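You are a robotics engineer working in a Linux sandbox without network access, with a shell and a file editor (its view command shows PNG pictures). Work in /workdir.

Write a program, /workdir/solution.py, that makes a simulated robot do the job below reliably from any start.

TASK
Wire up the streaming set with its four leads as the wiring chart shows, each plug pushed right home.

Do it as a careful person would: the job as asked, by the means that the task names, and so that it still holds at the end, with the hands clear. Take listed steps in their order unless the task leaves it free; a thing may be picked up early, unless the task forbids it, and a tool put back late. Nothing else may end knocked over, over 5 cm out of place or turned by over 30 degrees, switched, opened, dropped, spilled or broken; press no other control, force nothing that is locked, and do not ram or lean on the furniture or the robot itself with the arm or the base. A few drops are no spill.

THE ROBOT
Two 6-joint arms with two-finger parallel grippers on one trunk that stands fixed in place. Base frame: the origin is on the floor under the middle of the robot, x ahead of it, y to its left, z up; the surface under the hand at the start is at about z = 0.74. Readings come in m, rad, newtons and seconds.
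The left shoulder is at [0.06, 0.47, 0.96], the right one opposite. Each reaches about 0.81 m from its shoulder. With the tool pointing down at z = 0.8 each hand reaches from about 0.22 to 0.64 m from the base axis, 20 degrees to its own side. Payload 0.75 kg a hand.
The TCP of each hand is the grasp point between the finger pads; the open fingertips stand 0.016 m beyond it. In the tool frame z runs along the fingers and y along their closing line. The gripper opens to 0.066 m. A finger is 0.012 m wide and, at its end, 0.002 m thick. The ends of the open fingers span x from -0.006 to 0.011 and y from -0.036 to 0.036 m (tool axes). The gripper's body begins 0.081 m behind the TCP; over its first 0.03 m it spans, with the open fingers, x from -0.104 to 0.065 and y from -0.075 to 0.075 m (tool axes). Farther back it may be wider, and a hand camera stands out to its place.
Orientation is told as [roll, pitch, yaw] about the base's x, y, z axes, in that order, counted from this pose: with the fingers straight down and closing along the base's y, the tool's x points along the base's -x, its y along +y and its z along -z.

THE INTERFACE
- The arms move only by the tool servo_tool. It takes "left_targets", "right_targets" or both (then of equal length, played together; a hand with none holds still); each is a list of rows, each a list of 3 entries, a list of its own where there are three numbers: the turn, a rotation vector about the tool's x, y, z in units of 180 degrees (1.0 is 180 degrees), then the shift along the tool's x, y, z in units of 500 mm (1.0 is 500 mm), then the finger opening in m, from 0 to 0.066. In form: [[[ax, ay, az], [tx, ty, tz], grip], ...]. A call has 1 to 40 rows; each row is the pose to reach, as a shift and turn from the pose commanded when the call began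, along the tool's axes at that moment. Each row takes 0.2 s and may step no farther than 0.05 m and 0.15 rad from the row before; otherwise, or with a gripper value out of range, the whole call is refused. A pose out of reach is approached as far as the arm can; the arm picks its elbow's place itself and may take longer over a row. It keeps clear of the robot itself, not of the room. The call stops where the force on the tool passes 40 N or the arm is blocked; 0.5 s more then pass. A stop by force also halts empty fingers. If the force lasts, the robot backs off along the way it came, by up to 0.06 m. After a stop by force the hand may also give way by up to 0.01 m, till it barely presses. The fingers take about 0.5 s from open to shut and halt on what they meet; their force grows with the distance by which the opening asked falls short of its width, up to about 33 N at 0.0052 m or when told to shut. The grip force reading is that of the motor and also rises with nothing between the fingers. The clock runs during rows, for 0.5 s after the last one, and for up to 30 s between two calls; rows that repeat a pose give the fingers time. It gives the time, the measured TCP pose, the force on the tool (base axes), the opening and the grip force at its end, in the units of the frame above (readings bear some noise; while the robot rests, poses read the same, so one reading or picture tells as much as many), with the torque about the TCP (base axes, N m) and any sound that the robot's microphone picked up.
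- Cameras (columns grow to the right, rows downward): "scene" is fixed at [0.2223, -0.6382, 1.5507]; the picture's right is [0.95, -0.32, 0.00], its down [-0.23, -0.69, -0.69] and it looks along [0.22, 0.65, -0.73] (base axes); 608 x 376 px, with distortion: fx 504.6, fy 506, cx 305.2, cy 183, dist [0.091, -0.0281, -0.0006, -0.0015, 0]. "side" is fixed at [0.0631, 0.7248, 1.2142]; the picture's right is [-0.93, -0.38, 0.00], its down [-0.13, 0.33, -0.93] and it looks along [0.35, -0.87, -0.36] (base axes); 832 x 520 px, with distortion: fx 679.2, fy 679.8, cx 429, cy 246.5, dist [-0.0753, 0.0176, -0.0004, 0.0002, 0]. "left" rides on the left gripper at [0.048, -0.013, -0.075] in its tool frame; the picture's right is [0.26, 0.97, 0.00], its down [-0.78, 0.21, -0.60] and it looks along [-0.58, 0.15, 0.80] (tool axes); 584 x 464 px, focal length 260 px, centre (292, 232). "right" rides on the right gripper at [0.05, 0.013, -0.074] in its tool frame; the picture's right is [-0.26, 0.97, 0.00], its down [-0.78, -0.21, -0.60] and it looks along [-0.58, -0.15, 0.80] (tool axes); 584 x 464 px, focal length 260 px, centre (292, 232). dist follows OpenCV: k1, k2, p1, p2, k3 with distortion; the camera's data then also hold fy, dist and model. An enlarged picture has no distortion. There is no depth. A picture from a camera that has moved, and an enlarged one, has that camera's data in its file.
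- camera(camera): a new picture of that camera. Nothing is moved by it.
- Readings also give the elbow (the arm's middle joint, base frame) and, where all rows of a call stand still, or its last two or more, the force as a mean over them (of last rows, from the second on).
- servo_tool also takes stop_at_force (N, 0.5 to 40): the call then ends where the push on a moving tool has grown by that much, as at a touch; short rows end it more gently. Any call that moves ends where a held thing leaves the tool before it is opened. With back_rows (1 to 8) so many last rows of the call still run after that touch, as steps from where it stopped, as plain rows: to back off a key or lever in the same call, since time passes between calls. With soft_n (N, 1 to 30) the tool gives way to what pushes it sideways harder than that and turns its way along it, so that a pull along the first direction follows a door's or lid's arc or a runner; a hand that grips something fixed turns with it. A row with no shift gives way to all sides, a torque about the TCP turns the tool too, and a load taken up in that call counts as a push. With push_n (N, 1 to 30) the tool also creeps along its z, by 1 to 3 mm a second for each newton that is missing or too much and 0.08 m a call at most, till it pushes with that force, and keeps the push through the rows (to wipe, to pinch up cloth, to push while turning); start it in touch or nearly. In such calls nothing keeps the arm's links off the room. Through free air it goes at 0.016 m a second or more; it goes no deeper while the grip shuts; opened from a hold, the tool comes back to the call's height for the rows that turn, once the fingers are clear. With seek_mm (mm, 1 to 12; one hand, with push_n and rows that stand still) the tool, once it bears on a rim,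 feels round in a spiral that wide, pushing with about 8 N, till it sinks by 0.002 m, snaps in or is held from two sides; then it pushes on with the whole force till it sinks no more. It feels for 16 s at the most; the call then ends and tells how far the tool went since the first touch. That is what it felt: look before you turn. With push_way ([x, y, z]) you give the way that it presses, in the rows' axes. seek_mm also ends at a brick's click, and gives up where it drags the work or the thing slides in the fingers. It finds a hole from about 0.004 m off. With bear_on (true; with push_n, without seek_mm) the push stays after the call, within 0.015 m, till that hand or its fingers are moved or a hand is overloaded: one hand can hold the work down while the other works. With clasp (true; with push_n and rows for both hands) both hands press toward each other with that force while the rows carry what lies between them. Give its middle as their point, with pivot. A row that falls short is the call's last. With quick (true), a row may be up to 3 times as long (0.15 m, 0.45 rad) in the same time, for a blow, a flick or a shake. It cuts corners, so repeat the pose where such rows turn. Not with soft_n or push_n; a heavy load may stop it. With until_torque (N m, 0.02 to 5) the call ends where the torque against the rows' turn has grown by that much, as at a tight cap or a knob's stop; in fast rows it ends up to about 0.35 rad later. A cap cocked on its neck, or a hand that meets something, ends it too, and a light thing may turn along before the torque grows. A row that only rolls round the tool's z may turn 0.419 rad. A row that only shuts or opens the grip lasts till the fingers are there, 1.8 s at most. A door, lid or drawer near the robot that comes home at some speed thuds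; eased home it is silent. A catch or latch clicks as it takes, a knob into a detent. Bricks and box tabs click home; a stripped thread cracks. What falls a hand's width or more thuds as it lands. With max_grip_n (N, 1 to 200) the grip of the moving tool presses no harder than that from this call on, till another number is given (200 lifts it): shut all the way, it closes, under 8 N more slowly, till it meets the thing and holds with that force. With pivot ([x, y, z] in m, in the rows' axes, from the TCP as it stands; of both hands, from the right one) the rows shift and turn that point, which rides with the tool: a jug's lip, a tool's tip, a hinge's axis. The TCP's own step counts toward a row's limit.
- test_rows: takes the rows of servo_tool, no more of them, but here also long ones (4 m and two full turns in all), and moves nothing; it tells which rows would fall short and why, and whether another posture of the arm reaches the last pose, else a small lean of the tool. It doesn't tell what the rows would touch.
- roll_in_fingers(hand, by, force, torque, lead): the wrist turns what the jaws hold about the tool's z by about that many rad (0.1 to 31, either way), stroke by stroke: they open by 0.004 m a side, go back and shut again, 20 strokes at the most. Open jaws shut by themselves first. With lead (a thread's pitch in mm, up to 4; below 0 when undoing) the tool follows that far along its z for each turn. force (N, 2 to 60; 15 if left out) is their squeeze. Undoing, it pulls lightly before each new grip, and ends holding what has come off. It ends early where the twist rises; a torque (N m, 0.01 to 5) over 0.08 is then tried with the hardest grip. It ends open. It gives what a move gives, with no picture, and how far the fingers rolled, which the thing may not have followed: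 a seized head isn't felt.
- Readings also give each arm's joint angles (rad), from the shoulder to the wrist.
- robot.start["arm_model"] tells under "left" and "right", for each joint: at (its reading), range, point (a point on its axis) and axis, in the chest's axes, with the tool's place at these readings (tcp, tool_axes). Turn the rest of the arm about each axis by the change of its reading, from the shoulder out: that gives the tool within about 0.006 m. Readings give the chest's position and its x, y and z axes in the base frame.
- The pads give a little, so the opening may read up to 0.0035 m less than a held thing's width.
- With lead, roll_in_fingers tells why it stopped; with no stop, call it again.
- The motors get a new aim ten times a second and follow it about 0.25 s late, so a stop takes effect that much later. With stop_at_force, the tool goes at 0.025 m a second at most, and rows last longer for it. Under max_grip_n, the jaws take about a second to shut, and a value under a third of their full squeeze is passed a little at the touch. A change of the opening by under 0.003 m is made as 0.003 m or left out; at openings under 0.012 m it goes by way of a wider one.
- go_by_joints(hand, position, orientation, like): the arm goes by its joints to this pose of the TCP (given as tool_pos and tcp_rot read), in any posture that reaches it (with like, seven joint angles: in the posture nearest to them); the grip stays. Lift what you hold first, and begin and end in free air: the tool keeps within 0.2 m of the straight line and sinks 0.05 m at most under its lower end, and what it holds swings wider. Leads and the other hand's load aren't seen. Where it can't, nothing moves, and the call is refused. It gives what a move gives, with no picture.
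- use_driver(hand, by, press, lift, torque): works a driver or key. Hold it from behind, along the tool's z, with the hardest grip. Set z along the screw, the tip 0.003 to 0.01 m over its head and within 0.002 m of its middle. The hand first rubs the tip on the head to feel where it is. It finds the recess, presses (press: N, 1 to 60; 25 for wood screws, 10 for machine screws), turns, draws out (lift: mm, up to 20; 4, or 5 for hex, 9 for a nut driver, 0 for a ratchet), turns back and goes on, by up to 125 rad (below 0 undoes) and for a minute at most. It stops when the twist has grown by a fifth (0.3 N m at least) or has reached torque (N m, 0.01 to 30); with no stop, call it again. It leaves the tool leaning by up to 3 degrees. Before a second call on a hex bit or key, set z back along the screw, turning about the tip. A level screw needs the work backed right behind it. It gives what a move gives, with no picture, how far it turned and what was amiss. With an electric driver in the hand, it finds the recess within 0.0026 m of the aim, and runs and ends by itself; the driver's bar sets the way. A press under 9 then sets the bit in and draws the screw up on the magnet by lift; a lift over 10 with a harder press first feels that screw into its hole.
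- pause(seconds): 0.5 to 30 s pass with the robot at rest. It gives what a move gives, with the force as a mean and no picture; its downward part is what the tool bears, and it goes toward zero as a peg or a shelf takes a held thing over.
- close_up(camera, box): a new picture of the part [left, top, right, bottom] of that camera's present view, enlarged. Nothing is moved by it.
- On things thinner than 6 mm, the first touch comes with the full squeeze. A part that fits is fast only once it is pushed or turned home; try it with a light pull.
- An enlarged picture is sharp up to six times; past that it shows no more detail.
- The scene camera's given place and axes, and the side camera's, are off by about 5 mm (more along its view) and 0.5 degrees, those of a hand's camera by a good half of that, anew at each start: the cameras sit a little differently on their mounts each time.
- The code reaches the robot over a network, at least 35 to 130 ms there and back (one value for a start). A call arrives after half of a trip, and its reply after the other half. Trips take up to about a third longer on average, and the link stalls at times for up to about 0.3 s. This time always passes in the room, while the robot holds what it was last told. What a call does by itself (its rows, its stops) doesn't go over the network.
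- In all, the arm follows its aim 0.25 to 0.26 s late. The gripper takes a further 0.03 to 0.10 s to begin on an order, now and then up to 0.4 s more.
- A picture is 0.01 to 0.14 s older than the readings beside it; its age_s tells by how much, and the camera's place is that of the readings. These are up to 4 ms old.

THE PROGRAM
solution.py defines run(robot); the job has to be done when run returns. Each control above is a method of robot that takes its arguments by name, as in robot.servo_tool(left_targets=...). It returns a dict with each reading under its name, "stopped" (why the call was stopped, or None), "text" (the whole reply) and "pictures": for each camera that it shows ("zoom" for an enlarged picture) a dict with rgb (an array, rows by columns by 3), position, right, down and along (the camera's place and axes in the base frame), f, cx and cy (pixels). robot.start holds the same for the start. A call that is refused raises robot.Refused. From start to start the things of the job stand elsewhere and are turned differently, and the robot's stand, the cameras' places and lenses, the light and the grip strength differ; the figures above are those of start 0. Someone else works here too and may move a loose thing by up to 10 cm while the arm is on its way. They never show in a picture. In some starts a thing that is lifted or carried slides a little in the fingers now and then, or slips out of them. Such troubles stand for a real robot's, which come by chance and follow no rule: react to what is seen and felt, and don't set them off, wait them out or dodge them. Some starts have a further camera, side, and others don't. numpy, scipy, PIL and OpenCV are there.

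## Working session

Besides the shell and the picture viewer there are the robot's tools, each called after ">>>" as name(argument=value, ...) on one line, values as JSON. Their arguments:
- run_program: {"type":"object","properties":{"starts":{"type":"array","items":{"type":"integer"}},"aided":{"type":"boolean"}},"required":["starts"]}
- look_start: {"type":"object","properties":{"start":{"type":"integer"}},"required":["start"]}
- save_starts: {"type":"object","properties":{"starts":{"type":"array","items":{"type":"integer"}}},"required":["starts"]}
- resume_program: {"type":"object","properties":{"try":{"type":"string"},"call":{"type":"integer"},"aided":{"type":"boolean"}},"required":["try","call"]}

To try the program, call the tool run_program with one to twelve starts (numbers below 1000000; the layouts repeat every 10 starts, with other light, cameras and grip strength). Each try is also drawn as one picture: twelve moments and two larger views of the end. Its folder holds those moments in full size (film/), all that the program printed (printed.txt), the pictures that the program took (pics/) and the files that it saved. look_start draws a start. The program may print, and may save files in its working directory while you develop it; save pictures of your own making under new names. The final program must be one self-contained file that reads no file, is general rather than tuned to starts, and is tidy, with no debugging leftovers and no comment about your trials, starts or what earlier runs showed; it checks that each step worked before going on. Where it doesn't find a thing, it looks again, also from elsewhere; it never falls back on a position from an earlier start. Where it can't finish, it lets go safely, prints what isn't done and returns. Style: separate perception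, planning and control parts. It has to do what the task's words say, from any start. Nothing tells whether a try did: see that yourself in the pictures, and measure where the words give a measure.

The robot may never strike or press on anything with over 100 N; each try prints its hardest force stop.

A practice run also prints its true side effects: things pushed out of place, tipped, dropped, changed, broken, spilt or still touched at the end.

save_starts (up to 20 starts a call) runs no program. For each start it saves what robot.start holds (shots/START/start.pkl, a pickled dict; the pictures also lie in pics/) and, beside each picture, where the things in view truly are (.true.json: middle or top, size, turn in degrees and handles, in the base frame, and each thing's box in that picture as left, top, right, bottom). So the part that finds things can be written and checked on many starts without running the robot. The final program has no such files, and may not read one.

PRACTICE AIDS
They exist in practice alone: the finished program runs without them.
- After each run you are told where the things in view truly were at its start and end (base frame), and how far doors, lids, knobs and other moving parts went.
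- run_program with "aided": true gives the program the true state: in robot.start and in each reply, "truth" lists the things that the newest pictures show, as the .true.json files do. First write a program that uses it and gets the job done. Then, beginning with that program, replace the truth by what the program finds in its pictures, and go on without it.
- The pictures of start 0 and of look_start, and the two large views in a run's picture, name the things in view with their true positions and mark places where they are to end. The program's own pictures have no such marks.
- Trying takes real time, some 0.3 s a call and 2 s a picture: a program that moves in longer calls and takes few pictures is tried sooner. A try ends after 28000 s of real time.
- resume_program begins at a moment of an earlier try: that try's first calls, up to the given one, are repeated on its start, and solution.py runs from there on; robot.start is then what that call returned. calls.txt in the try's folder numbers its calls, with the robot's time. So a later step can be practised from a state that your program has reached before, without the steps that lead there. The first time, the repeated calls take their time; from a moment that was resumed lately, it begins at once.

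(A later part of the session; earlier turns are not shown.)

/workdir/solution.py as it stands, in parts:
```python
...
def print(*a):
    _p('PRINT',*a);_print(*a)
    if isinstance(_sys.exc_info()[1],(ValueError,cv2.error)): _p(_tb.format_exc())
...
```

```bash
cd /workdir; head -340 src/d_control.py
```

```text
# ======================================================================================================
# Control
# ======================================================================================================

class Setback(Exception):
    """A step did not work, and the plan has to be made anew."""


class Surprise(Exception):
    """A plug does not lie as the plan took it to."""


class Arm:
    """An arm as its motors read it. Its joints are springs with friction: each trails its aim by some play."""

    PLAY = np.array([5.3, 12.5, 8.2, 1.7, 1.3, 4.5]) * 1e-3
    STIFFNESS = np.array([85.0, 100.0, 200.0, 42.0, 45.0, 10.0])

    def __init__(self, robot, side):
        self.robot, self.side = robot, side
        self.chain = Kinematics(robot.start, side)
        self.grip = WIDE_OPEN
        self.lead = np.zeros(6)
        self.read(robot.start)
        self.mount = inv(camera_pose(robot.start["pictures"][side])) @ self.pose

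    def read(self, reply):
        self.reply = reply
        self.gap = reply[self.side + "_finger_gap"]
        self.joints = np.array(reply[self.side + "_joint angles"])[self.chain.used]
        self.arrive(frame(reply[self.side + "_tool_pos"], *reply[self.side + "_tcp_rot"]) @ FINGERS_DOWN)

    def arrive(self, pose):
        self.pose = pose
        self.joints = self.chain.solve(pose, self.joints)[0]

    def play(self, aims):
        """Give the motors these aims, one to a row, with more rows between those that lie far apart."""
        fine = [self.joints + self.lead]
        for aim in aims:
            count = steps_between(self.chain.forward(fine[-1])[0], self.chain.forward(aim)[0], 0.042, 0.125)
            fine.extend(np.linspace(fine[-1], aim, count + 1)[1:])
        for first in range(1, len(fine), 40):
            some = fine[first:first + 40]
            start = inv(self.chain.forward(self.joints + self.lead)[0])
            steps = [untwist(start @ self.chain.forward(aim)[0]) for aim in some]
            rows = [[(step[3:] / np.pi).tolist(), (step[:3] / 0.5).tolist(), self.grip] for step in steps]
            reply = self.robot.servo_tool(**{self.side + "_targets": rows})
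            self.read(reply)
            self.lead = np.zeros(6) if reply["stopped"] else some[-1] - self.joints
            if reply["stopped"]:
                break
        return reply

    def follow(self, path):
        """Move through these joint angles and come to rest at the last."""
        aims, before, lead = [], self.joints, np.clip(self.lead, -self.PLAY, self.PLAY)
        for joints in path:
            moved = abs(joints - before) > 0.7e-3
            lead = np.where(moved, np.sign(joints - before) * self.PLAY, lead)
            before = np.where(moved, joints, before)
            aims.append(joints + lead)
        reply = self.play(aims + aims[-1:])
        if not reply["stopped"]:
            self.lead = lead
        return reply

    def ramp(self, aim, rows):
        """Bring the motors' aim evenly to this one."""
        return self.play([*np.linspace(self.joints + self.lead, aim, rows + 1)[1:], aim])

    def picture(self, box=None):
        reply = self.robot.close_up(camera=self.side, box=box) if box else self.robot.camera(camera=self.side)
        picture = reply["pictures"]["zoom" if box else self.side]
        self.arrive(camera_pose(picture) @ self.mount)
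        return picture


class Hand:
    """An arm with its camera, moved and read in the set's frame."""

    TRAVEL_HEIGHT = 0.042

    def __init__(self, robot, side):
        self.arm = Arm(robot, side)
        self.side = 1 if side == "left" else -1
        self.lens = robot.start["pictures"][side]
        self.mount = self.arm.mount
        self.cast = colour_cast(self.lens)
        self.active = True
        self.snag = None
        self.forget_set()

    def forget_set(self):
        self.calibration = Calibration(self.arm.chain)
        self.contradictions = 0
        self.eases = {}

    @property
    def astray(self):
        """Whether the set has more than once not been seen where it should be."""
        return self.contradictions > 1

    @property
    def pose(self):
        return self.calibration.pose(self.arm.joints)

    @property
    def camera(self):
        """The set's pose in the camera."""
        return self.mount @ inv(self.pose)

    def ease(self, pose):
        """How easily the hand takes this pose; 1 is just enough."""
        key = np.round(pose, 4).tobytes()
        if key not in self.eases:
            bearing = np.arctan2(0.47 - self.side * pose[1, 3], 0.4)
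            usual = np.array([bearing, 0.7, 1.5, -0.5 * self.side, 0.8, bearing])
            joints, reached = self.calibration.solve(pose, usual)
            self.eases[key] = self.arm.chain.ease(joints) if reached else -1.0
        return self.eases[key]

    def go(self, *poses, stride=0.03):
        """Move along straight lines through these poses."""
        path, start = [self.arm.joints], self.pose
        for end in poses:
            for share in np.linspace(0, 1, steps_between(start, end, stride, 0.1) + 1)[1:]:
                joints, reached = self.calibration.solve(between(start, end, share), path[-1])
                path += [joints] * reached
            start = end
        if not reached:
            raise Setback(f"a pose is out of the {self.arm.side} hand's reach")
        self.active = True
        reply = self.arm.follow(path[1:])
        self.snag = np.array(reply[self.arm.side + "_wrist_force"]) if reply["stopped"] else None
        if reply["stopped"]:
            raise Setback(f"the {self.arm.side} hand was stopped on its way")

    def travel(self, pose, *onward, stride=0.03):
        """Go up, across and down, so as to pass over the plugs and cords."""
        ends = [shifted(p, z=self.TRAVEL_HEIGHT - p[2, 3]) for p in (self.pose, pose) if p[2, 3] < self.TRAVEL_HEIGHT]
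        self.go(*ends, pose, *onward, stride=stride)

    def nudge(self, shift, force=0.0, point=(0, 0, 0), rows=2):
        """Shift the motors' aim, and add to it what bears straight toward the set with this force at this point."""
        arm = self.arm
        aim = arm.joints + arm.lead
        turn = arm.pose[:3, :3] @ self.pose[:3, :3].T
        aim = arm.chain.solve(shifted(arm.chain.forward(aim)[0], *turn @ shift), aim)[0]
        slopes = self.calibration.model(arm.joints)[1][:, 6:12]
        torques = force * slopes.T @ np.r_[1, 0, 0, np.cross(point, [1, 0, 0])]
        return arm.ramp(aim + torques / Arm.STIFFNESS, rows)

        self.arm.grip = float(min(opening, WIDE_OPEN))
        self.arm.play([self.arm.joints + self.arm.lead])

    def relax(self):
        self.arm.ramp(self.arm.joints, 3)

    def let_go(self):
        """Stop pressing, open the fingers a little and draw them back."""
        self.relax()
        self.set_grip(self.arm.gap + 12 * MM)
        self.go(backed(self.pose, max(0.03, 0.02 - self.pose[2, 3])), stride=0.01)

    def get_free(self):
        """Give way to what has stopped the empty hand, such as a cord, and draw the fingers out of it."""
        way, self.snag = unit(self.snag * (1, 1, 0)), None
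        self.set_grip(min(self.arm.gap, 12 * MM))
        poses = (shifted(self.pose, *distance * way) for distance in (0.05, 0.025))
        slack = next((pose for pose in poses if Obstacles().admit(pose, self.arm.gap)), self.pose)
        self.go(slack, backed(slack, 0.08), stride=0.01)

    def park(self):
        if self.active:
            self.travel(self.calibration.from_base(hand_at(0.32, 0.33 * self.side, 0.98)))
            self.active = False

    def look(self, at=None, zoom=1):
        """A view through the camera, enlarged round a point of the set's frame if one is given."""
        box = None
        if at is not None:
            size, (x, y, depth) = np.array(self.lens["rgb"].shape[1::-1]), apply(self.camera, at)
            middle = np.array([x, y]) / depth * self.lens["f"] + [self.lens["cx"], self.lens["cy"]]
            middle = np.clip(middle, size / zoom / 2, size - size / zoom / 2)
            box = [int(edge) for edge in np.r_[middle - size / zoom / 2, middle + size / zoom / 2]]
        view = View(self.arm.picture(box), self.cast)
        view.hidden = view.paint(finger_hulls(self.arm.gap), self.mount, 2 + zoom)
        return view

    def locate(self, view, search=False):
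        """Correct the hand's pose by the set in this view, and tell whether the set was seen well."""
        guess, cov = self.camera, self.calibration.doubt(self.arm.joints)
        fit, known = fit_set(view, guess, guess, cov), bool(self.calibration.sightings)
        if search and fit.share < 0.8:
            fit = find_set(view, guess, cov)
        if fit.share >= 0.7 and fit.count >= (20 if known else 100):
            self.calibration.learn(self.arm.joints, inv(fit.pose) @ self.mount, fit.information)
            self.contradictions = 0
            return True
        self.contradictions += known and fit.share < 0.5 and fit.count > 11
        if self.astray:
            raise Setback("the set is not where it was taken to be")
        return False


class Hold:
    """A plug in a hand's fingers, with its pose in the tool's frame."""

    def __init__(self, hand, kind, held, width):
        self.hand, self.kind, self.held, self.width = hand, kind, held, width
        self.put_backs = 0

    @property
    def pose(self):
        return self.hand.pose @ self.held

    @property
    def lost(self):
        return not -2.5 * MM < self.hand.arm.gap - self.width < 1.5 * MM

    def carrying(self, pose):
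        """The hand's pose that gives the plug this one."""
        return pose @ inv(self.held)

    @property
    def pinch(self):
        """The point of the plug's axis, in its own frame, that lies between the finger ends."""
        return apply(inv(self.held), [0, 0, FINGER_TIP - 4 * MM]) * [1, 0, 0]

    def measure(self):
        """See how the plug sits in the fingers now, and tell whether it is there."""
        if self.lost:
            return False
        view = self.hand.look(apply(self.pose, [-12 * MM, 0, 0]), 3)
        fit = find_held_plug(view, self.kind, self.hand.mount @ self.held)
        if fit.share > 0.5:
            self.held = inv(self.hand.mount) @ fit.pose
        return fit.share > 0.5

    def check(self):
        if not self.measure():
            raise Setback(f"the {self.kind} plug is not between the fingers")


class Insertion:
    """A held plug on its way into a socket, aimed at a point that may lie a little aside from the mouth's middle."""

    LEAD = 1.5 * MM
    MOST_FORCE = 22.0

    def __init__(self, hold, socket, aside=(0.0, 0.0)):
        self.hold, self.hand = hold, hold.hand
        self.tongue = KINDS[hold.kind].tongue
        self.mouth = seat_of(socket)[:3, 3] + (0, *aside)
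        self.snapped = False

    def offset(self, point):
        """Where a point of the plug is, counted from the mouth."""
        return apply(self.hold.pose, point) - self.mouth

    @property
    def tip(self):
        return self.offset([self.tongue, 0, 0])

    @property
    def off_axis(self):
        return np.linalg.norm(self.tip[1:]) > 2.5 * MM

    @property
    def inside(self):
        return self.tip[0] > 3 * MM and not self.off_axis

    def before(self, distance):
        """The hand's pose with the tongue so far before the mouth."""
        return self.hold.carrying(frame(self.mouth - (self.tongue + distance, 0, 0)))

    def line_up(self):
        """Creep up to the mouth in ever shorter steps, so that each joint keeps sliding the same way."""
        self.hand.go(self.before(11 * MM), stride=4 * MM)
        for step in range(7):
            if self.tip[0] > -0.9 * MM and (step > 4 or np.linalg.norm(self.tip[1:]) < 0.7 * MM):
                break
            self.hand.nudge(-self.tip * [0.5 if step == 0 else 0.6, 0.7, 0.7])
            if step == 0:
                self.hold.check()
        if np.linalg.norm(self.tip) > 5 * MM:
            raise Setback(f"the {self.hold.kind} plug is held back")

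    def press(self, aimed=0.0):
        """Bear on the plug along its axis, harder where it sticks, till it snaps home or will go no farther.

        The motors' aim, so far at the given depth, is kept just ahead of the plug and the fingers are kept on
        its axis, as it jams under a sideways load. Tells whether the plug is in far enough to be let go.
        """
        force, gained, overshoot, pinch, entered = 0.0, 0.0, 0.0, self.hold.pinch, False
        while overshoot < 6 * MM:
            depth, start, entered = self.tip[0], self.hand.pose[0, 3], entered or self.inside
            more = min(1.5 if gained > MM else 3.5, self.MOST_FORCE - force)
            overshoot += 2 * MM * (more == 0)
            onward = max(min(depth + self.LEAD, self.tongue + MM) + overshoot - aimed, 0)
            astray = self.tip[1:] if depth < 1.6 * MM else self.offset(self.hold.pinch)[1:]
            sideways = -0.7 * (astray - np.clip(astray, -0.3 * MM, 0.3 * MM))
            reply = self.hand.nudge([onward, *sideways], more, self.mouth)
            force, aimed, gained = force + more, aimed + onward, self.hand.pose[0, 3] - start
            self.snapped = "snap" in reply["text"]
            if self.snapped or not self.hold.measure():
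                return self.snapped or entered
            on_rim = self.tip[0] < min(0.2 * MM * (force - 6.5), 1.6 * MM)
            slid = self.hold.pinch[0] - pinch[0] > 3 * MM or entered and self.off_axis
            bottomed = force == self.MOST_FORCE and self.tip[0] > self.tongue + 0.5 * MM
            if reply["stopped"] or on_rim or slid or bottomed:
                break
        return entered or self.inside

    def withdraw(self):
        self.hand.relax()
        self.hand.go(shifted(self.hand.pose, x=-6 * MM), self.before(0.02), stride=4 * MM)


class Wiring:
    """The job as a whole."""

    MOST_STEPS = 150
    MOST_SECONDS = 1800
    AIMS = np.array([(0, 0), (0, 0), (0, -1.2), (1.2, 0), (-1.2, 0), (0, 1.2)]) * MM
    LOOKOUTS = [  # x and z in the set's frame, the pitch, and how far to the hand's own side of the robot's middle
        (-0.13, 0.16, 0, (0.05, 0.2)),
        (-0.20, 0.16, 0, (0.0, 0.12, 0.3)),
        (-0.13, 0.07, 25, (0.0, 0.08, 0.16, 0.28)),
        (-0.28, 0.16, 0, (0.05, 0.2)),
        (-0.11, 0.12, 0, (0.0, 0.12, 0.34)),
    ]

    def __init__(self, robot):
        self.robot = robot
        self.hands = [Hand(robot, side) for side in ("left", "right")]
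```

```bash
cd /workdir; tail -n +341 src/d_control.py
```

```text
        self.bench = Bench()
        self.doubtful = set()
        self.hold = None
        self.unfound = 0

    def use(self, hand):
        for other in self.hands:
            if other is not hand:
                other.park()

    def look(self, hand, at=None, zoom=1):
        """A view in which the plugs that are in their sockets count as hidden."""
        view = hand.look(at, zoom)
        for socket in self.bench.stand_offs:
            seated = view.paint(HULLS[socket.kind], hand.camera @ seat_of(socket), 3 * zoom)
            view.hidden |= seated & ~view.foreign[socket.kind]
        return view

    # ---- Finding the set and the plugs ----

    def calibrate(self, hand):
        """Find the hand's own fingers and the set from high up, and then look at the set from nearer."""
        self.use(hand)
        if hand.astray:
            hand.forget_set()
            self.bench.loose.clear()
        hand.arm.grip = WIDE_OPEN
        for x, y, z in ((0.36, 0.05, 0.97), (0.33, 0.15, 1.0), (0.36, -0.03, 0.94), (0.39, 0.1, 0.92)):
            hand.travel(hand.calibration.from_base(hand_at(x, y * hand.side, z, 27 * DEG)))
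            picture = hand.arm.picture()
            view = View(picture, hand.cast)
            fingers = fit_fingers(view, hand.arm.gap, hand.mount)
            hand.mount = fingers.pose if fingers.share > 0.6 else hand.mount
            view.hidden = view.paint(finger_hulls(hand.arm.gap), hand.mount, 3)
            if fingers.share > 0.6 and hand.locate(view, search=True):
                break
        else:
            raise Setback("the set was not found")
        for y, pitch, yaw in ((0.03, 25, -15), (0.14, 20, -25), (0.10, 27, 15)):
            pose = hand.calibration.from_base(hand_at(0.38, y * hand.side, 0.87, pitch * DEG, yaw * hand.side * DEG))
            hand.travel(pose)
            self.observe(hand, search=True)

    def observe(self, hand, search=False):
        """Look, and bring the list of loose plugs up to date."""
        view = self.look(hand)
        hand.locate(view, search)
        found = find_plugs(view, hand.camera, self.bench.loose)
        unseen = [old for old in self.bench.loose if not in_full_view(view, hand.camera, old)]
        self.bench.list_loose(found + [old._replace(share=0.9 * old.share) for old in unseen])
        return view

    def search(self, enough):
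        """Look over the table from one place after another, till enough is found."""
        for x, z, pitch, ys in self.LOOKOUTS:
            for hand in sorted(self.hands, key=lambda hand: not hand.active):
                poses = [hand.calibration.from_base(hand_at(0.35, y * hand.side, 0.9, pitch * DEG)) for y in ys]
                for pose in sorted(poses, key=lambda pose: abs(pose[1, 3] - hand.pose[1, 3])):
                    pose = shifted(pose, x=x - pose[0, 3], z=z - pose[2, 3])
                    if enough():
                        return
                    if hand.ease(pose) > 1:
                        self.use(hand)
                        hand.arm.grip = WIDE_OPEN
                        hand.travel(pose)
                        self.observe(hand)

    def inspect(self):
        """Look at one of the doubtful sockets: is a plug in it, and is it home?"""
        def effort(choice):
            hand, socket = choice
            strain = max(2 - hand.ease(viewpoint(hand, socket)), 0)
            return abs(hand.pose[1, 3] - socket.y) + (not hand.active) + 10 * strain

        hand, socket = min(itertools.product(self.hands, self.doubtful), key=effort)
        self.use(hand)
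        hand.arm.grip = WIDE_OPEN
        shifts = (0, 0, 0), (-0.025, 0.015 * hand.side, 0), (0.02, 0, 0.02)
        distance = None
        for pose in (shifted(viewpoint(hand, socket), *shift) for shift in shifts):
            if distance is None and hand.ease(pose) > 1:
                hand.travel(pose)
                hand.locate(hand.look())
                distance = stand_off(hand.look((-0.015, socket.y, 0), 3), hand.camera, socket)
        self.doubtful.remove(socket)
        if distance is None:
            self.bench.stand_offs.pop(socket, None)
            self.bench.snapped.discard(socket)
        else:
            self.bench.stand_offs[socket] = distance

    # ---- Taking a plug and laying it down ----

    def close_on(self, plug, grasp, leeway):
        """Bring the fingers round a plug, to within about this leeway along x, y and z, and shut them."""
        hand, goal = grasp.hand, plug.pose @ grasp.pose
        self.bench.disturb()
        for near, blocked in ((1, 5), (1, 3), (1.5, 2), (2, 2)):
            hand.go(goal, stride=5 * MM)
            error = (hand.pose - goal)[:3, 3] / leeway
            if abs(error).max() < near:
                break
            if error[2] > blocked or abs(error).max() > 2 * blocked + 1:
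                hand.go(backed(hand.pose, 0.04), stride=0.01)
                raise Setback(f"the fingers did not get round the {plug.kind} plug")
        held = inv(hand.pose) @ plug.pose
        held[1, 3] = 0
        self.hold = Hold(hand, plug.kind, held, grasp.width)
        hand.set_grip(0.0)
        if self.hold.lost or hand.arm.gap > grasp.width + 0.3 * MM:
            raise Setback(f"the fingers did not close on the {plug.kind} plug alone")

    def survey(self, plug, grasp):
        """Look at a loose plug from above and along the fingers. Gives it as it lies now, with the cords round it."""
        hand, sights = grasp.hand, []
        hand.arm.grip = WIDE_OPEN
        for steeply in (True, False):
            pose = overlook(hand, plug) if steeply else None
            hand.travel(backed(plug.pose @ grasp.pose, 0.06) if pose is None else pose)
            sights.append((self.observe(hand), hand.camera))
            seen = next((other for other in self.bench.loose if same_plug(plug, other)), None)
            plug = seen or plug
            if ease_of_taking(hand, plug, grasp.pose, NO_CORDS) < 0.7:
                raise Surprise
        if seen is None:
            raise Surprise
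        plug = self.look_closely(hand, plug, ANYHOW)
        self.bench.surveys.append((plug, find_cords(sights, plug)))
        return plug

    def look_closely(self, hand, plug, deviations):
        seen = fit_loose_plug(self.look(hand, middle_of(plug), 2.5), hand.camera, plug.kind, plug.pose, deviations)
        self.bench.loose = self.bench.others(plug)
        if seen.share < 0.55:
            raise Surprise
        self.bench.loose.append(seen)
        return seen

    def take(self, plug, grasp):
        """Take a loose plug, draw it out from under any cord and lift it.

        If cords have barred one plan after another, the fingers have to push past them.
        """
        hand, bench = grasp.hand, self.bench
        self.use(hand)
        plug = self.survey(plug, grasp)
        cords = bench.cords_round(plug)
        if not still_suits(grasp, plug, cords if bench.surprises[plug.kind] < 5 else NO_CORDS):
            raise Surprise
        hand.arm.grip = grasp.opening
        hand.go(backed(plug.pose @ grasp.pose, 0.02), stride=0.01)
        plug = self.look_closely(hand, plug, AT_REST)
        bench.loose = bench.others(plug)
        bench.fumbles[plug.kind] += 1
        self.close_on(plug, grasp, (2.5 * MM, 2.5 * MM, 1.2 * MM))
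        bench.fumbles[plug.kind] = 0
        raised = shifted(hand.pose, *way_out(plug, grasp.pose, cords) + (0, 0, 0.012))
        hand.go(shifted(hand.pose, z=4 * MM), shifted(raised, z=-8 * MM), raised, backed(raised, 0.02), stride=0.01)

    def lay_down(self, place):
        hold, hand = self.hold, self.hold.hand
        pose = hold.carrying(place)
        lowest = apply(pose, FINGER_POINTS)[:, 2].min()
        pose = shifted(pose, z=max(TABLE + MM - lowest, 0.5 * MM))
        hand.travel(backed(pose, 0.03), stride=0.02)
        hand.go(pose, stride=6 * MM)
        self.hold = None
        hand.let_go()
        self.bench.used_spots.append(middle_of(Plug(hold.kind, place, 1))[:2])
        hand.travel(backed(pose, 0.09))
        hand.set_grip(WIDE_OPEN)
        self.observe(hand)

    def brush(self, plug):
        """Stroke across a plug that can't be made out from near, as it may be two that lie one upon the other."""
        stroke = plan_stroke(self.hands, plug, self.bench.obstacles_round(plug))
        if stroke is None:
            raise Setback(f"the {plug.kind} plugs can't be parted")
        hand, start, end = stroke
        self.use(hand)
        self.bench.disturb()
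        hand.set_grip(3 * MM)
        hand.travel(backed(start, 0.03))
        hand.go(start, end, backed(end, 0.04), stride=6 * MM)

    def put_back(self):
        """Get a hand free again after a setback."""
        hold, hand = self.hold, self.hold.hand
        hold.put_backs += 1
        if hand.arm.gap > 3 * MM and hold.pose[2, 3] > TABLE + 0.015 and hold.put_backs < 3:
            hand.relax()
            hand.go(shifted(hand.pose, x=min(0, -0.04 - hold.pose[0, 3])), stride=6 * MM)
            spots = free_places(Plug(hold.kind, hold.pose, 1), self.bench)
            places = (lying(hold.kind, *spot, 0) for spot in spots)
            place = next((place for place in places if hand.ease(hold.carrying(place)) > 1), None)
            if place is not None:
                return self.lay_down(place)
        self.hold = None
        hand.let_go()

    # ---- Plugging in ----

    def plug_in(self, socket):
        """Put the held plug into this socket, if need be feeling for its mouth a little to each side."""
        hold, hand = self.hold, self.hold.hand

        def check_hold():
            hold.check()
            if not fit_to_push(hand, socket, hold.held):
                raise Setback(f"the {socket.kind} plug sits badly in the fingers")

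        check_hold()
        hand.travel(*(Insertion(hold, socket).before(distance) for distance in (0.032, 0.02)), stride=0.02)
        for aside in self.AIMS:
            insertion = Insertion(hold, socket, aside)
            hand.locate(self.look(hand))
            check_hold()
            self.doubtful.add(socket)
            insertion.line_up()
            if insertion.press():
                return self.leave(socket, insertion)
            insertion.withdraw()
            self.doubtful.discard(socket)
        raise Setback(f"the {socket.kind} plug does not find its way in")

    def push_again(self, socket):
        """Take a new, deeper hold of a plug that is in its socket but not home, and push it in."""
        plug = plug_in_seat(socket, self.bench.stand_offs[socket])
        self.bench.pushes[socket] += 1
        self.bench.snapped.discard(socket)
        grasp = grasp_for(self.hands, plug, socket, Obstacles())
        if grasp is None:
            raise Setback(f"the plug in {socket.name} is out of reach")
        hand, grasp = grasp.hand, grasp._replace(pose=shifted(grasp.pose, z=-4 * MM))
        self.use(hand)
        hand.arm.grip = grasp.opening
        hand.travel(backed(plug.pose @ grasp.pose, 0.045))
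        hand.locate(self.look(hand))
        hand.go(backed(plug.pose @ grasp.pose, 0.02), stride=0.01)
        self.doubtful.add(socket)
        self.close_on(plug, grasp, (2.5 * MM, 1.0 * MM, 2.5 * MM))
        self.hold.measure()
        insertion = Insertion(self.hold, socket)
        aimed = insertion.tip[0] + insertion.LEAD
        hand.go(shifted(hand.pose, x=insertion.LEAD))
        insertion.press(aimed)
        self.leave(socket, insertion)

    def leave(self, socket, insertion):
        if insertion.snapped:
            self.bench.snapped.add(socket)
        self.hold = None
        insertion.hand.let_go()

    # ---- The job ----

    def carry_out(self, job):
        try:
            self.take(job.plug, job.grasp)
            if job.place is None:
                self.plug_in(job.socket)
            else:
                self.lay_down(job.place)
        except Surprise:
            self.bench.surprises[job.plug.kind] += 1
            if self.bench.keeps_vanishing(job.plug):
                self.brush(job.plug)
        except Setback:
            self.bench.setbacks[job.socket] += 1
            raise

    def step(self):
        """Do the next thing that needs doing, and tell whether there was any."""
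        raw = [hand for hand in self.hands if len(hand.calibration.sightings) < 3 or hand.astray]
        snagged = [hand for hand in self.hands if hand.snag is not None]
        if self.hold:
            self.put_back()
        elif snagged:
            snagged[0].get_free()
        elif raw:
            self.calibrate(raw[0])
        elif self.doubtful:
            self.inspect()
        elif self.bench.short:
            self.push_again(self.bench.short[0])
        elif job := self.next_job():
            self.carry_out(job)
        elif not self.bench.checked:
            self.bench.checked = True
            self.doubtful.update(self.bench.stand_offs)
        else:
            return False
        return True

    def next_job(self):
        """The next job. If there seems to be none, first the cords are looked at anew, and then the plugs."""
        bench, plan = self.bench, functools.partial(plan_job, self.hands, self.bench)
        self.search(lambda: bench.missing <= self.unfound)
        self.unfound = bench.missing
        job = plan()
        if job is None and bench.surveys:
            bench.surveys.clear()
            job = plan()
        if job is None and bench.empty:
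            bench.loose.clear()
            self.search(plan)
            job = plan()
        return job

    def attempt(self, action):
        """Run an action, and tell whether there may be more to do."""
        try:
            return action()
        except (Setback, self.robot.Refused, ValueError, cv2.error) as setback:
            print(f"Setback: {setback}.")
            return True

    def work(self):
        for _ in range(self.MOST_STEPS):
            if max(hand.arm.reply["time_s"] for hand in self.hands) > self.MOST_SECONDS or not self.attempt(self.step):
                break
        while self.hold:
            self.attempt(self.put_back)
        for hand in self.hands:
            self.attempt(hand.park)
        undone = [socket.name for socket in SOCKETS if socket.wired and not self.bench.is_home(socket)]
        print("Not plugged home: " + ", ".join(undone) + "." if undone else "All eight plugs are home.")


def run(robot):
    Wiring(robot).work()
```

```bash
cd /workdir; cat src/*.py > solution.py; python -c "import solution; print('imports', solution.run)"; awk 'length>120' solution.py | wc -l; grep -n -i -E "open\(|pickle|np\.load|np\.save|imwrite|truth|debug|trial|todo|start [0-9]" solution.py; grep -n "print(" solution.py; python -m pyflakes solution.py 2>&1 | head; wc solution.py; md5sum solution.py; cp solution.py old/final_candidate.py
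```

```text
imports <function run at 0x7fbb6172f880>
0
1676:            print(f"Setback: {setback}.")
1688:        print("Not plugged home: " + ", ".join(undone) + "." if undone else "All eight plugs are home.")
python3.13: No module named pyflakes
 1692  9765 78941 solution.py
68e5c90a67ec36a90d96dff31865048d  solution.py
```

>>> run_program(starts=[170,171,172,173,174,175,176,177,178,179], aided=false)

```text
start 170: the program ran to its end; ended at 374 s after 392 calls; force stops 0; side effects: none; picture: runs/034_start170/film.png
truly, at the start (base frame, m): video lead middle [0.271, 0.126, 0.743]; video plug middle [0.389, 0.165, 0.745], turned -85.0 degrees; video plug middle [0.394, 0.109, 0.745], turned -85.0 degrees; network lead middle [0.326, 0.031, 0.743]; network plug middle [0.452, 0.03, 0.746], turned -104.0 degrees; network plug middle [0.438, -0.025, 0.746], turned -104.0 degrees; sound lead middle [0.303, -0.119, 0.745]; sound plug middle [0.408, -0.071, 0.745], turned -84.0 degrees; sound plug middle [0.436, -0.112, 0.745], turned -79.0 degrees; usb lead middle [0.299, -0.157, 0.743]; usb plug middle [0.424, -0.178, 0.745], turned -108.0 degrees; usb plug middle [0.396, -0.226, 0.745], turned -110.0 degrees; game cartridge middle [0.325, 0.365, 0.748], turned -6.0 degrees; portable drive middle [0.455, 0.365, 0.748], turned 5.0 degrees; worn stick module middle [0.405, -0.39, 0.757], turned -90.0 degrees
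truly, at the end (base frame, m): video lead middle [0.362, 0.076, 0.765]; video plug middle [0.478, 0.135, 0.787], turned -91.0 degrees; video plug middle [0.478, 0.016, 0.787], turned -90.0 degrees; network lead middle [0.379, -0.038, 0.768]; network plug middle [0.482, 0.085, 0.787], turned -90.0 degrees; network plug middle [0.482, -0.16, 0.787], turned -90.0 degrees; sound lead middle [0.369, -0.149, 0.767]; sound plug middle [0.483, -0.062, 0.787], turned -90.0 degrees; sound plug middle [0.483, -0.238, 0.787], turned -90.0 degrees; usb lead middle [0.363, -0.156, 0.764]; usb plug middle [0.48, -0.1, 0.787], turned -90.0 degrees; usb plug middle [0.479, -0.2, 0.787], turned -90.0 degrees; game cartridge middle [0.325, 0.365, 0.748], turned -6.0 degrees; worn stick module middle [0.405, -0.39, 0.757], turned -90.0 degrees; portable drive middle [0.455, 0.365, 0.748], turned 5.0 degrees; brown postal box right front ear middle [0.288, 0.469, 0.741], turned to -0.0 degrees (shut 90.0, open 0.0)
truly, parts that move: brown postal box right front ear turns from 90 (shut) to 0 (open) degrees: -0 at the start, -0 to -0 on the way, -0 at the end; brown postal box right side turns from 90 (shut) to 0 (open) degrees: 0 at the start, 0 to 0 on the way, 0 at the end; brown postal box right lid wing turns from 90 (shut) to 0 (open) degrees: 0 at the start, 0 to 0 on the way, 0 at the end; brown postal box front wall turns from 90 (shut) to 0 (open) degrees: -0 at the start, -0 to -0 on the way, -0 at the end
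All eight plugs are home.

start 171: the program ran to its end; ended at 332 s after 360 calls; force stops 0; side effects: none; picture: runs/034_start171/film.png
truly, at the start (base frame, m): video lead middle [0.27, 0.018, 0.743]; video plug middle [0.379, 0.077, 0.745], turned -75.0 degrees; video plug middle [0.394, 0.023, 0.745], turned -75.0 degrees; network lead middle [0.268, -0.067, 0.743]; network plug middle [0.387, -0.027, 0.746], turned -84.0 degrees; network plug middle [0.393, -0.083, 0.746], turned -84.0 degrees; sound lead middle [0.326, -0.29, 0.743]; sound plug middle [0.408, -0.194, 0.745], turned -53.0 degrees; sound plug middle [0.442, -0.239, 0.745], turned -53.0 degrees; usb lead middle [0.326, -0.406, 0.743]; usb plug middle [0.427, -0.336, 0.745], turned -68.0 degrees; usb plug middle [0.448, -0.388, 0.745], turned -68.0 degrees; worn stick module middle [0.405, -0.49, 0.757], turned -90.0 degrees; new stick module middle [0.439, -0.62, 0.775], turned -89.0 degrees; gamepad faceplate middle [0.445, -0.64, 0.776], turned -90.0 degrees; game cartridge middle [0.325, 0.265, 0.748], turned -6.0 degrees
truly, at the end (base frame, m): video lead middle [0.363, -0.025, 0.765]; video plug middle [0.478, 0.036, 0.787], turned -91.0 degrees; video plug middle [0.479, -0.084, 0.787], turned -90.0 degrees; network lead middle [0.379, -0.138, 0.766]; network plug middle [0.482, -0.015, 0.787], turned -90.0 degrees; network plug middle [0.482, -0.26, 0.787], turned -90.0 degrees; sound lead middle [0.37, -0.249, 0.764]; sound plug middle [0.483, -0.162, 0.787], turned -90.0 degrees; sound plug middle [0.483, -0.338, 0.787], turned -90.0 degrees; usb lead middle [0.373, -0.263, 0.767]; usb plug middle [0.48, -0.3, 0.787], turned -90.0 degrees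; usb plug middle [0.479, -0.2, 0.787], turned -90.0 degrees; brown postal box right front ear middle [0.288, 0.369, 0.741], turned to -0.0 degrees (shut 90.0, open 0.0); game cartridge middle [0.325, 0.265, 0.748], turned -6.0 degrees; brown postal box right side middle [0.378, 0.369, 0.741], turned to 0.0 degrees (shut 90.0, open 0.0); portable drive middle [0.455, 0.265, 0.748], turned 5.0 degrees
truly, parts that move: brown postal box right side turns from 90 (shut) to 0 (open) degrees: 0 at the start, 0 to 0 on the way, 0 at the end; brown postal box right back ear turns from 90 (shut) to 0 (open) degrees: 0 at the start, 0 to 0 on the way, 0 at the end; brown postal box right front ear turns from 90 (shut) to 0 (open) degrees: -0 at the start, -0 to -0 on the way, -0 at the end; brown postal box front wall turns from 90 (shut) to 0 (open) degrees: -0 at the start, -0 to -0 on the way, -0 at the end
All eight plugs are home.

start 172: the program ran to its end; ended at 450 s after 445 calls; force stops 0; side effects: none; picture: runs/034_start172/film.png
truly, at the start (base frame, m): video lead middle [0.314, 0.286, 0.743]; video plug middle [0.436, 0.305, 0.745], turned -94.0 degrees; video plug middle [0.432, 0.25, 0.745], turned -94.0 degrees; network lead middle [0.294, 0.12, 0.743]; network plug middle [0.419, 0.113, 0.746], turned -106.0 degrees; network plug middle [0.404, 0.059, 0.746], turned -106.0 degrees; sound lead middle [0.269, -0.06, 0.743]; sound plug middle [0.39, -0.024, 0.745], turned -87.0 degrees; sound plug middle [0.394, -0.08, 0.745], turned -87.0 degrees; usb lead middle [0.269, -0.182, 0.743]; usb plug middle [0.385, -0.14, 0.745], turned -83.0 degrees; usb plug middle [0.392, -0.195, 0.745], turned -83.0 degrees; worn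 stick module middle [0.405, -0.34, 0.757], turned -90.0 degrees; game cartridge middle [0.325, 0.415, 0.748], turned -6.0 degrees; portable drive middle [0.455, 0.415, 0.748], turned 5.0 degrees; new stick module middle [0.439, -0.47, 0.775], turned -89.0 degrees
truly, at the end (base frame, m): video lead middle [0.362, 0.123, 0.765]; video plug middle [0.478, 0.185, 0.787], turned -90.0 degrees; video plug middle [0.479, 0.066, 0.787], turned -90.0 degrees; network lead middle [0.379, 0.013, 0.767]; network plug middle [0.482, 0.135, 0.787], turned -90.0 degrees; network plug middle [0.482, -0.11, 0.788], turned -90.0 degrees; sound lead middle [0.369, -0.1, 0.766]; sound plug middle [0.483, -0.012, 0.787], turned -90.0 degrees; sound plug middle [0.483, -0.188, 0.787], turned -90.0 degrees; usb lead middle [0.363, -0.099, 0.763]; usb plug middle [0.479, -0.05, 0.787], turned -90.0 degrees; usb plug middle [0.48, -0.15, 0.787], turned -90.0 degrees; worn stick module middle [0.405, -0.34, 0.757], turned -90.0 degrees; game cartridge middle [0.325, 0.415, 0.748], turned -6.0 degrees; new stick module middle [0.439, -0.47, 0.775], turned -89.0 degrees; gamepad faceplate middle [0.445, -0.49, 0.776], turned -90.0 degrees
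truly, parts that move: brown postal box right front ear turns from 90 (shut) to 0 (open) degrees: -0 at the start, -0 to -0 on the way, -0 at the end; brown postal box right side turns from 90 (shut) to 0 (open) degrees: 0 at the start, 0 to 0 on the way, 0 at the end; brown postal box right back ear turns from 90 (shut) to 0 (open) degrees: 0 at the start, 0 to 0 on the way, 0 at the end
All eight plugs are home.

start 173: the program ran to its end; ended at 353 s after 385 calls; force stops 0; side effects: none; picture: runs/034_start173/film.png
truly, at the start (base frame, m): video lead middle [0.285, 0.107, 0.743]; video plug middle [0.403, 0.141, 0.745], turned -87.0 degrees; video plug middle [0.406, 0.085, 0.745], turned -87.0 degrees; network lead middle [0.287, 0.008, 0.743]; network plug middle [0.408, 0.032, 0.746], turned -87.0 degrees; network plug middle [0.411, -0.022, 0.746], turned -96.0 degrees; sound lead middle [0.29, -0.088, 0.743]; sound plug middle [0.413, -0.074, 0.745], turned -94.0 degrees; sound plug middle [0.411, -0.13, 0.745], turned -98.0 degrees; usb lead middle [0.317, -0.221, 0.743]; usb plug middle [0.438, -0.246, 0.745], turned -115.0 degrees; usb plug middle [0.415, -0.297, 0.745], turned -115.0 degrees; worn stick module middle [0.405, -0.39, 0.757], turned -90.0 degrees; game cartridge middle [0.325, 0.365, 0.748], turned -6.0 degrees; portable drive middle [0.455, 0.365, 0.748], turned 5.0 degrees; new stick module middle [0.439, -0.52, 0.775], turned -89.0 degrees
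truly, at the end (base frame, m): video lead middle [0.362, 0.078, 0.767]; video plug middle [0.478, 0.136, 0.788], turned -92.0 degrees; video plug middle [0.478, 0.017, 0.787], turned -91.0 degrees; network lead middle [0.379, -0.038, 0.765]; network plug middle [0.482, 0.085, 0.787], turned -90.0 degrees; network plug middle [0.482, -0.16, 0.787], turned -91.0 degrees; sound lead middle [0.371, -0.138, 0.765]; sound plug middle [0.483, -0.062, 0.787], turned -90.0 degrees; sound plug middle [0.483, -0.238, 0.787], turned -90.0 degrees; usb lead middle [0.372, -0.145, 0.769]; usb plug middle [0.479, -0.199, 0.787], turned -92.0 degrees; usb plug middle [0.479, -0.1, 0.787], turned -90.0 degrees; game cartridge middle [0.325, 0.365, 0.748], turned -6.0 degrees; worn stick module middle [0.405, -0.39, 0.757], turned -90.0 degrees; portable drive middle [0.455, 0.365, 0.748], turned 5.0 degrees; brown postal box right front ear middle [0.288, 0.469, 0.741], turned to -0.0 degrees (shut 90.0, open 0.0)
truly, parts that move: brown postal box right front ear turns from 90 (shut) to 0 (open) degrees: -0 at the start, -0 to -0 on the way, -0 at the end; brown postal box right side turns from 90 (shut) to 0 (open) degrees: 0 at the start, 0 to 0 on the way, 0 at the end
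All eight plugs are home.

start 174: the program ran to its end; ended at 363 s after 386 calls; force stops 0; side effects: none; picture: runs/034_start174/film.png
truly, at the start (base frame, m): video lead middle [0.281, 0.234, 0.743]; video plug middle [0.404, 0.222, 0.745], turned -109.0 degrees; video plug middle [0.386, 0.169, 0.745], turned -109.0 degrees; network lead middle [0.281, -0.017, 0.743]; network plug middle [0.402, 0.017, 0.746], turned -87.0 degrees; network plug middle [0.405, -0.039, 0.746], turned -87.0 degrees; sound lead middle [0.308, -0.094, 0.743]; sound plug middle [0.443, -0.076, 0.745], turned -92.0 degrees; sound plug middle [0.417, -0.118, 0.745], turned -82.0 degrees; usb lead middle [0.296, -0.154, 0.743]; usb plug middle [0.408, -0.169, 0.745], turned -115.0 degrees; usb plug middle [0.407, -0.223, 0.745], turned -111.0 degrees; worn stick module middle [0.405, -0.39, 0.757], turned -90.0 degrees; game cartridge middle [0.325, 0.365, 0.748], turned -6.0 degrees
truly, at the end (base frame, m): video lead middle [0.363, 0.075, 0.766]; video plug middle [0.478, 0.135, 0.787], turned -91.0 degrees; video plug middle [0.478, 0.016, 0.787], turned -90.0 degrees; network lead middle [0.379, -0.039, 0.767]; network plug middle [0.482, 0.085, 0.787], turned -90.0 degrees; network plug middle [0.482, -0.16, 0.787], turned -89.0 degrees; sound lead middle [0.369, -0.15, 0.766]; sound plug middle [0.483, -0.062, 0.787], turned -90.0 degrees; sound plug middle [0.483, -0.238, 0.787], turned -90.0 degrees; usb lead middle [0.363, -0.156, 0.764]; usb plug middle [0.479, -0.101, 0.787], turned -89.0 degrees; usb plug middle [0.479, -0.2, 0.787], turned -90.0 degrees; game cartridge middle [0.325, 0.365, 0.748], turned -6.0 degrees; worn stick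 module middle [0.405, -0.39, 0.757], turned -90.0 degrees; portable drive middle [0.455, 0.365, 0.748], turned 5.0 degrees; brown postal box right back ear middle [0.466, 0.47, 0.741], turned to 0.0 degrees (shut 90.0, open 0.0)
truly, parts that move: brown postal box right side turns from 90 (shut) to 0 (open) degrees: 0 at the start, 0 to 0 on the way, 0 at the end; brown postal box right back ear turns from 90 (shut) to 0 (open) degrees: 0 at the start, 0 to 0 on the way, 0 at the end
All eight plugs are home.

start 175: the program ran to its end; ended at 374 s after 384 calls; force stops 0; side effects: none; picture: runs/034_start175/film.png
truly, at the start (base frame, m): video lead middle [0.324, 0.169, 0.743]; video plug middle [0.434, 0.227, 0.745], turned -75.0 degrees; video plug middle [0.448, 0.172, 0.745], turned -75.0 degrees; network lead middle [0.288, 0.027, 0.743]; network plug middle [0.403, 0.079, 0.746], turned -79.0 degrees; network plug middle [0.414, 0.024, 0.746], turned -79.0 degrees; sound lead middle [0.301, -0.195, 0.743]; sound plug middle [0.4, -0.116, 0.745], turned -64.0 degrees; sound plug middle [0.424, -0.167, 0.745], turned -64.0 degrees; usb lead middle [0.299, -0.311, 0.743]; usb plug middle [0.407, -0.251, 0.745], turned -74.0 degrees; usb plug middle [0.422, -0.304, 0.745], turned -74.0 degrees; worn stick module middle [0.405, -0.39, 0.757], turned -90.0 degrees; game cartridge middle [0.325, 0.365, 0.748], turned -6.0 degrees
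truly, at the end (base frame, m): video lead middle [0.362, 0.076, 0.765]; video plug middle [0.478, 0.136, 0.787], turned -92.0 degrees; video plug middle [0.478, 0.016, 0.787], turned -90.0 degrees; network lead middle [0.379, -0.038, 0.767]; network plug middle [0.482, 0.085, 0.787], turned -90.0 degrees; network plug middle [0.482, -0.16, 0.788], turned -90.0 degrees; sound lead middle [0.369, -0.149, 0.765]; sound plug middle [0.483, -0.062, 0.787], turned -90.0 degrees; sound plug middle [0.483, -0.238, 0.787], turned -90.0 degrees; usb lead middle [0.363, -0.148, 0.765]; usb plug middle [0.48, -0.1, 0.787], turned -90.0 degrees; usb plug middle [0.479, -0.2, 0.787], turned -90.0 degrees; game cartridge middle [0.325, 0.365, 0.748], turned -6.0 degrees; worn stick module middle [0.405, -0.39, 0.757], turned -90.0 degrees; portable drive middle [0.455, 0.365, 0.748], turned 5.0 degrees; brown postal box right front ear middle [0.288, 0.47, 0.741], turned to -0.0 degrees (shut 90.0, open 0.0)
truly, parts that move: brown postal box right front ear turns from 90 (shut) to 0 (open) degrees: -0 at the start, -0 to -0 on the way, -0 at the end; brown postal box right side turns from 90 (shut) to 0 (open) degrees: 0 at the start, 0 to 0 on the way, 0 at the end; brown postal box right back ear turns from 90 (shut) to 0 (open) degrees: 0 at the start, 0 to 0 on the way, 0 at the end
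All eight plugs are home.

start 176: the program ran to its end; ended at 347 s after 387 calls; force stops 0; side effects: none; picture: runs/034_start176/film.png
truly, at the start (base frame, m): video lead middle [0.287, 0.177, 0.743]; video plug middle [0.404, 0.219, 0.745], turned -83.0 degrees; video plug middle [0.41, 0.163, 0.745], turned -83.0 degrees; network lead middle [0.279, 0.017, 0.743]; network plug middle [0.403, 0.037, 0.746], turned -94.0 degrees; network plug middle [0.399, -0.019, 0.746], turned -94.0 degrees; sound lead middle [0.311, -0.121, 0.743]; sound plug middle [0.427, -0.073, 0.745], turned -83.0 degrees; sound plug middle [0.438, -0.129, 0.745], turned -81.0 degrees; usb lead middle [0.259, -0.155, 0.743]; usb plug middle [0.376, -0.194, 0.745], turned -117.0 degrees; usb plug middle [0.349, -0.24, 0.745], turned -121.0 degrees; worn stick module middle [0.405, -0.39, 0.757], turned -90.0 degrees; game cartridge middle [0.325, 0.365, 0.748], turned -6.0 degrees
truly, at the end (base frame, m): video lead middle [0.362, 0.077, 0.767]; video plug middle [0.478, 0.136, 0.788], turned -91.0 degrees; video plug middle [0.478, 0.017, 0.787], turned -91.0 degrees; network lead middle [0.379, -0.038, 0.768]; network plug middle [0.482, 0.085, 0.787], turned -90.0 degrees; network plug middle [0.482, -0.16, 0.787], turned -90.0 degrees; sound lead middle [0.368, -0.149, 0.768]; sound plug middle [0.483, -0.062, 0.787], turned -90.0 degrees; sound plug middle [0.483, -0.238, 0.787], turned -90.0 degrees; usb lead middle [0.363, -0.15, 0.765]; usb plug middle [0.479, -0.1, 0.787], turned -90.0 degrees; usb plug middle [0.479, -0.2, 0.788], turned -90.0 degrees; game cartridge middle [0.325, 0.365, 0.748], turned -6.0 degrees; worn stick module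 middle [0.405, -0.39, 0.757], turned -90.0 degrees; portable drive middle [0.455, 0.365, 0.748], turned 5.0 degrees; new stick module middle [0.439, -0.52, 0.775], turned -89.0 degrees
truly, parts that move: brown postal box right front ear turns from 90 (shut) to 0 (open) degrees: -0 at the start, -0 to -0 on the way, -0 at the end; brown postal box right side turns from 90 (shut) to 0 (open) degrees: 0 at the start, 0 to 0 on the way, 0 at the end; brown postal box right back ear turns from 90 (shut) to 0 (open) degrees: 0 at the start, 0 to 0 on the way, 0 at the end
All eight plugs are home.

start 177: the program ran to its end; ended at 349 s after 385 calls; force stops 0; side effects: none; picture: runs/034_start177/film.png
truly, at the start (base frame, m): video lead middle [0.3, 0.189, 0.743]; video plug middle [0.423, 0.205, 0.745], turned -96.0 degrees; video plug middle [0.417, 0.149, 0.745], turned -96.0 degrees; network lead middle [0.272, -0.042, 0.743]; network plug middle [0.359, 0.048, 0.746], turned -57.0 degrees; network plug middle [0.39, 0.0, 0.746], turned -57.0 degrees; sound lead middle [0.318, -0.152, 0.743]; sound plug middle [0.422, -0.082, 0.745], turned -69.0 degrees; sound plug middle [0.442, -0.135, 0.745], turned -69.0 degrees; usb lead middle [0.304, -0.295, 0.743]; usb plug middle [0.412, -0.235, 0.745], turned -74.0 degrees; usb plug middle [0.427, -0.288, 0.745], turned -74.0 degrees; worn stick module middle [0.405, -0.39, 0.757], turned -90.0 degrees; left lock ring middle [0.439, -0.52, 0.774], turned -90.0 degrees; new stick module middle [0.439, -0.52, 0.775], turned -89.0 degrees; gamepad faceplate middle [0.445, -0.54, 0.776], turned -90.0 degrees
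truly, at the end (base frame, m): video lead middle [0.363, 0.075, 0.766]; video plug middle [0.478, 0.135, 0.788], turned -90.0 degrees; video plug middle [0.478, 0.016, 0.787], turned -90.0 degrees; network lead middle [0.379, -0.039, 0.768]; network plug middle [0.482, 0.085, 0.788], turned -90.0 degrees; network plug middle [0.482, -0.16, 0.787], turned -90.0 degrees; sound lead middle [0.369, -0.148, 0.765]; sound plug middle [0.483, -0.062, 0.787], turned -90.0 degrees; sound plug middle [0.483, -0.238, 0.787], turned -90.0 degrees; usb lead middle [0.372, -0.161, 0.767]; usb plug middle [0.479, -0.2, 0.787], turned -91.0 degrees; usb plug middle [0.479, -0.101, 0.787], turned -89.0 degrees; game cartridge middle [0.325, 0.365, 0.748], turned -6.0 degrees; worn stick module middle [0.405, -0.39, 0.757], turned -90.0 degrees; portable drive middle [0.455, 0.365, 0.748], turned 5.0 degrees; brown postal box right front ear middle [0.288, 0.469, 0.741], turned to -0.0 degrees (shut 90.0, open 0.0)
truly, parts that move: brown postal box right front ear turns from 90 (shut) to 0 (open) degrees: -0 at the start, -0 to -0 on the way, -0 at the end; brown postal box right side turns from 90 (shut) to 0 (open) degrees: 0 at the start, 0 to 0 on the way, 0 at the end; brown postal box right back ear turns from 90 (shut) to 0 (open) degrees: 0 at the start, 0 to 0 on the way, 0 at the end
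All eight plugs are home.

start 178: the program ran to its end; ended at 362 s after 383 calls; force stops 0; side effects: none; picture: runs/034_start178/film.png
truly, at the start (base frame, m): video lead middle [0.303, 0.165, 0.743]; video plug middle [0.424, 0.193, 0.745], turned -90.0 degrees; video plug middle [0.424, 0.137, 0.745], turned -90.0 degrees; network lead middle [0.301, 0.045, 0.743]; network plug middle [0.415, 0.096, 0.746], turned -78.0 degrees; network plug middle [0.427, 0.041, 0.746], turned -79.0 degrees; sound lead middle [0.276, -0.034, 0.745]; sound plug middle [0.401, -0.065, 0.745], turned 82.0 degrees; sound plug middle [0.364, -0.098, 0.746], turned 44.0 degrees; usb lead middle [0.296, -0.202, 0.743]; usb plug middle [0.42, -0.198, 0.745], turned -101.0 degrees; usb plug middle [0.409, -0.252, 0.745], turned -101.0 degrees; worn stick module middle [0.405, -0.39, 0.757], turned -90.0 degrees; game cartridge middle [0.325, 0.365, 0.748], turned -6.0 degrees; portable drive middle [0.455, 0.365, 0.748], turned 5.0 degrees; new stick module middle [0.439, -0.52, 0.775], turned -89.0 degrees
truly, at the end (base frame, m): video lead middle [0.362, 0.075, 0.765]; video plug middle [0.478, 0.135, 0.787], turned -90.0 degrees; video plug middle [0.478, 0.016, 0.787], turned -90.0 degrees; network lead middle [0.379, -0.039, 0.769]; network plug middle [0.482, 0.085, 0.787], turned -90.0 degrees; network plug middle [0.482, -0.16, 0.787], turned -90.0 degrees; sound lead middle [0.384, -0.151, 0.77]; sound plug middle [0.483, -0.062, 0.787], turned 91.0 degrees; sound plug middle [0.483, -0.238, 0.787], turned 89.0 degrees; usb lead middle [0.363, -0.14, 0.766]; usb plug middle [0.479, -0.1, 0.787], turned -90.0 degrees; usb plug middle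 [0.479, -0.2, 0.787], turned -91.0 degrees; game cartridge middle [0.325, 0.365, 0.748], turned -6.0 degrees; worn stick module middle [0.405, -0.39, 0.757], turned -90.0 degrees; portable drive middle [0.455, 0.365, 0.748], turned 5.0 degrees; brown postal box right side middle [0.378, 0.469, 0.741], turned to 0.0 degrees (shut 90.0, open 0.0)
truly, parts that move: brown postal box right front ear turns from 90 (shut) to 0 (open) degrees: -0 at the start, -0 to -0 on the way, -0 at the end; brown postal box right side turns from 90 (shut) to 0 (open) degrees: 0 at the start, 0 to 0 on the way, 0 at the end; brown postal box right back ear turns from 90 (shut) to 0 (open) degrees: 0 at the start, 0 to 0 on the way, 0 at the end
All eight plugs are home.

start 179: the program ran to its end; ended at 380 s after 414 calls; force stops 0; side effects: none; picture: runs/034_start179/film.png
truly, at the start (base frame, m): video lead middle [0.32, 0.106, 0.744]; video plug middle [0.441, 0.159, 0.745], turned -75.0 degrees; video plug middle [0.432, 0.108, 0.745], turned -70.0 degrees; network lead middle [0.3, 0.04, 0.744]; network plug middle [0.42, 0.046, 0.746], turned -101.0 degrees; network plug middle [0.421, 0.003, 0.746], turned -96.0 degrees; sound lead middle [0.291, -0.067, 0.743]; sound plug middle [0.417, -0.06, 0.745], turned -100.0 degrees; sound plug middle [0.408, -0.116, 0.745], turned -100.0 degrees; usb lead middle [0.311, -0.223, 0.743]; usb plug middle [0.431, -0.253, 0.745], turned -117.0 degrees; usb plug middle [0.405, -0.303, 0.745], turned -117.0 degrees; worn stick module middle [0.405, -0.39, 0.757], turned -90.0 degrees; game cartridge middle [0.325, 0.365, 0.748], turned -6.0 degrees; portable drive middle [0.455, 0.365, 0.748],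 turned 5.0 degrees; new stick module middle [0.439, -0.52, 0.775], turned -89.0 degrees
truly, at the end (base frame, m): video lead middle [0.363, 0.074, 0.765]; video plug middle [0.478, 0.135, 0.787], turned -90.0 degrees; video plug middle [0.478, 0.016, 0.787], turned -90.0 degrees; network lead middle [0.378, -0.038, 0.771]; network plug middle [0.482, 0.085, 0.787], turned -90.0 degrees; network plug middle [0.482, -0.16, 0.787], turned -90.0 degrees; sound lead middle [0.368, -0.149, 0.766]; sound plug middle [0.483, -0.062, 0.787], turned -90.0 degrees; sound plug middle [0.482, -0.238, 0.787], turned -90.0 degrees; usb lead middle [0.371, -0.152, 0.767]; usb plug middle [0.479, -0.199, 0.787], turned -92.0 degrees; usb plug middle [0.479, -0.1, 0.787], turned -90.0 degrees; game cartridge middle [0.325, 0.365, 0.748], turned -6.0 degrees; worn stick module middle [0.405, -0.39, 0.757], turned -90.0 degrees; portable drive middle [0.455, 0.365, 0.748], turned 5.0 degrees; brown postal box right front ear middle [0.288, 0.469, 0.741], turned to -0.0 degrees (shut 90.0, open 0.0)
truly, parts that move: brown postal box right front ear turns from 90 (shut) to 0 (open) degrees: -0 at the start, -0 to -0 on the way, -0 at the end; brown postal box right side turns from 90 (shut) to 0 (open) degrees: 0 at the start, 0 to 0 on the way, 0 at the end; brown postal box front wall turns from 90 (shut) to 0 (open) degrees: -0 at the start, -0 to -0 on the way, -0 at the end
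All eight plugs are home.
```

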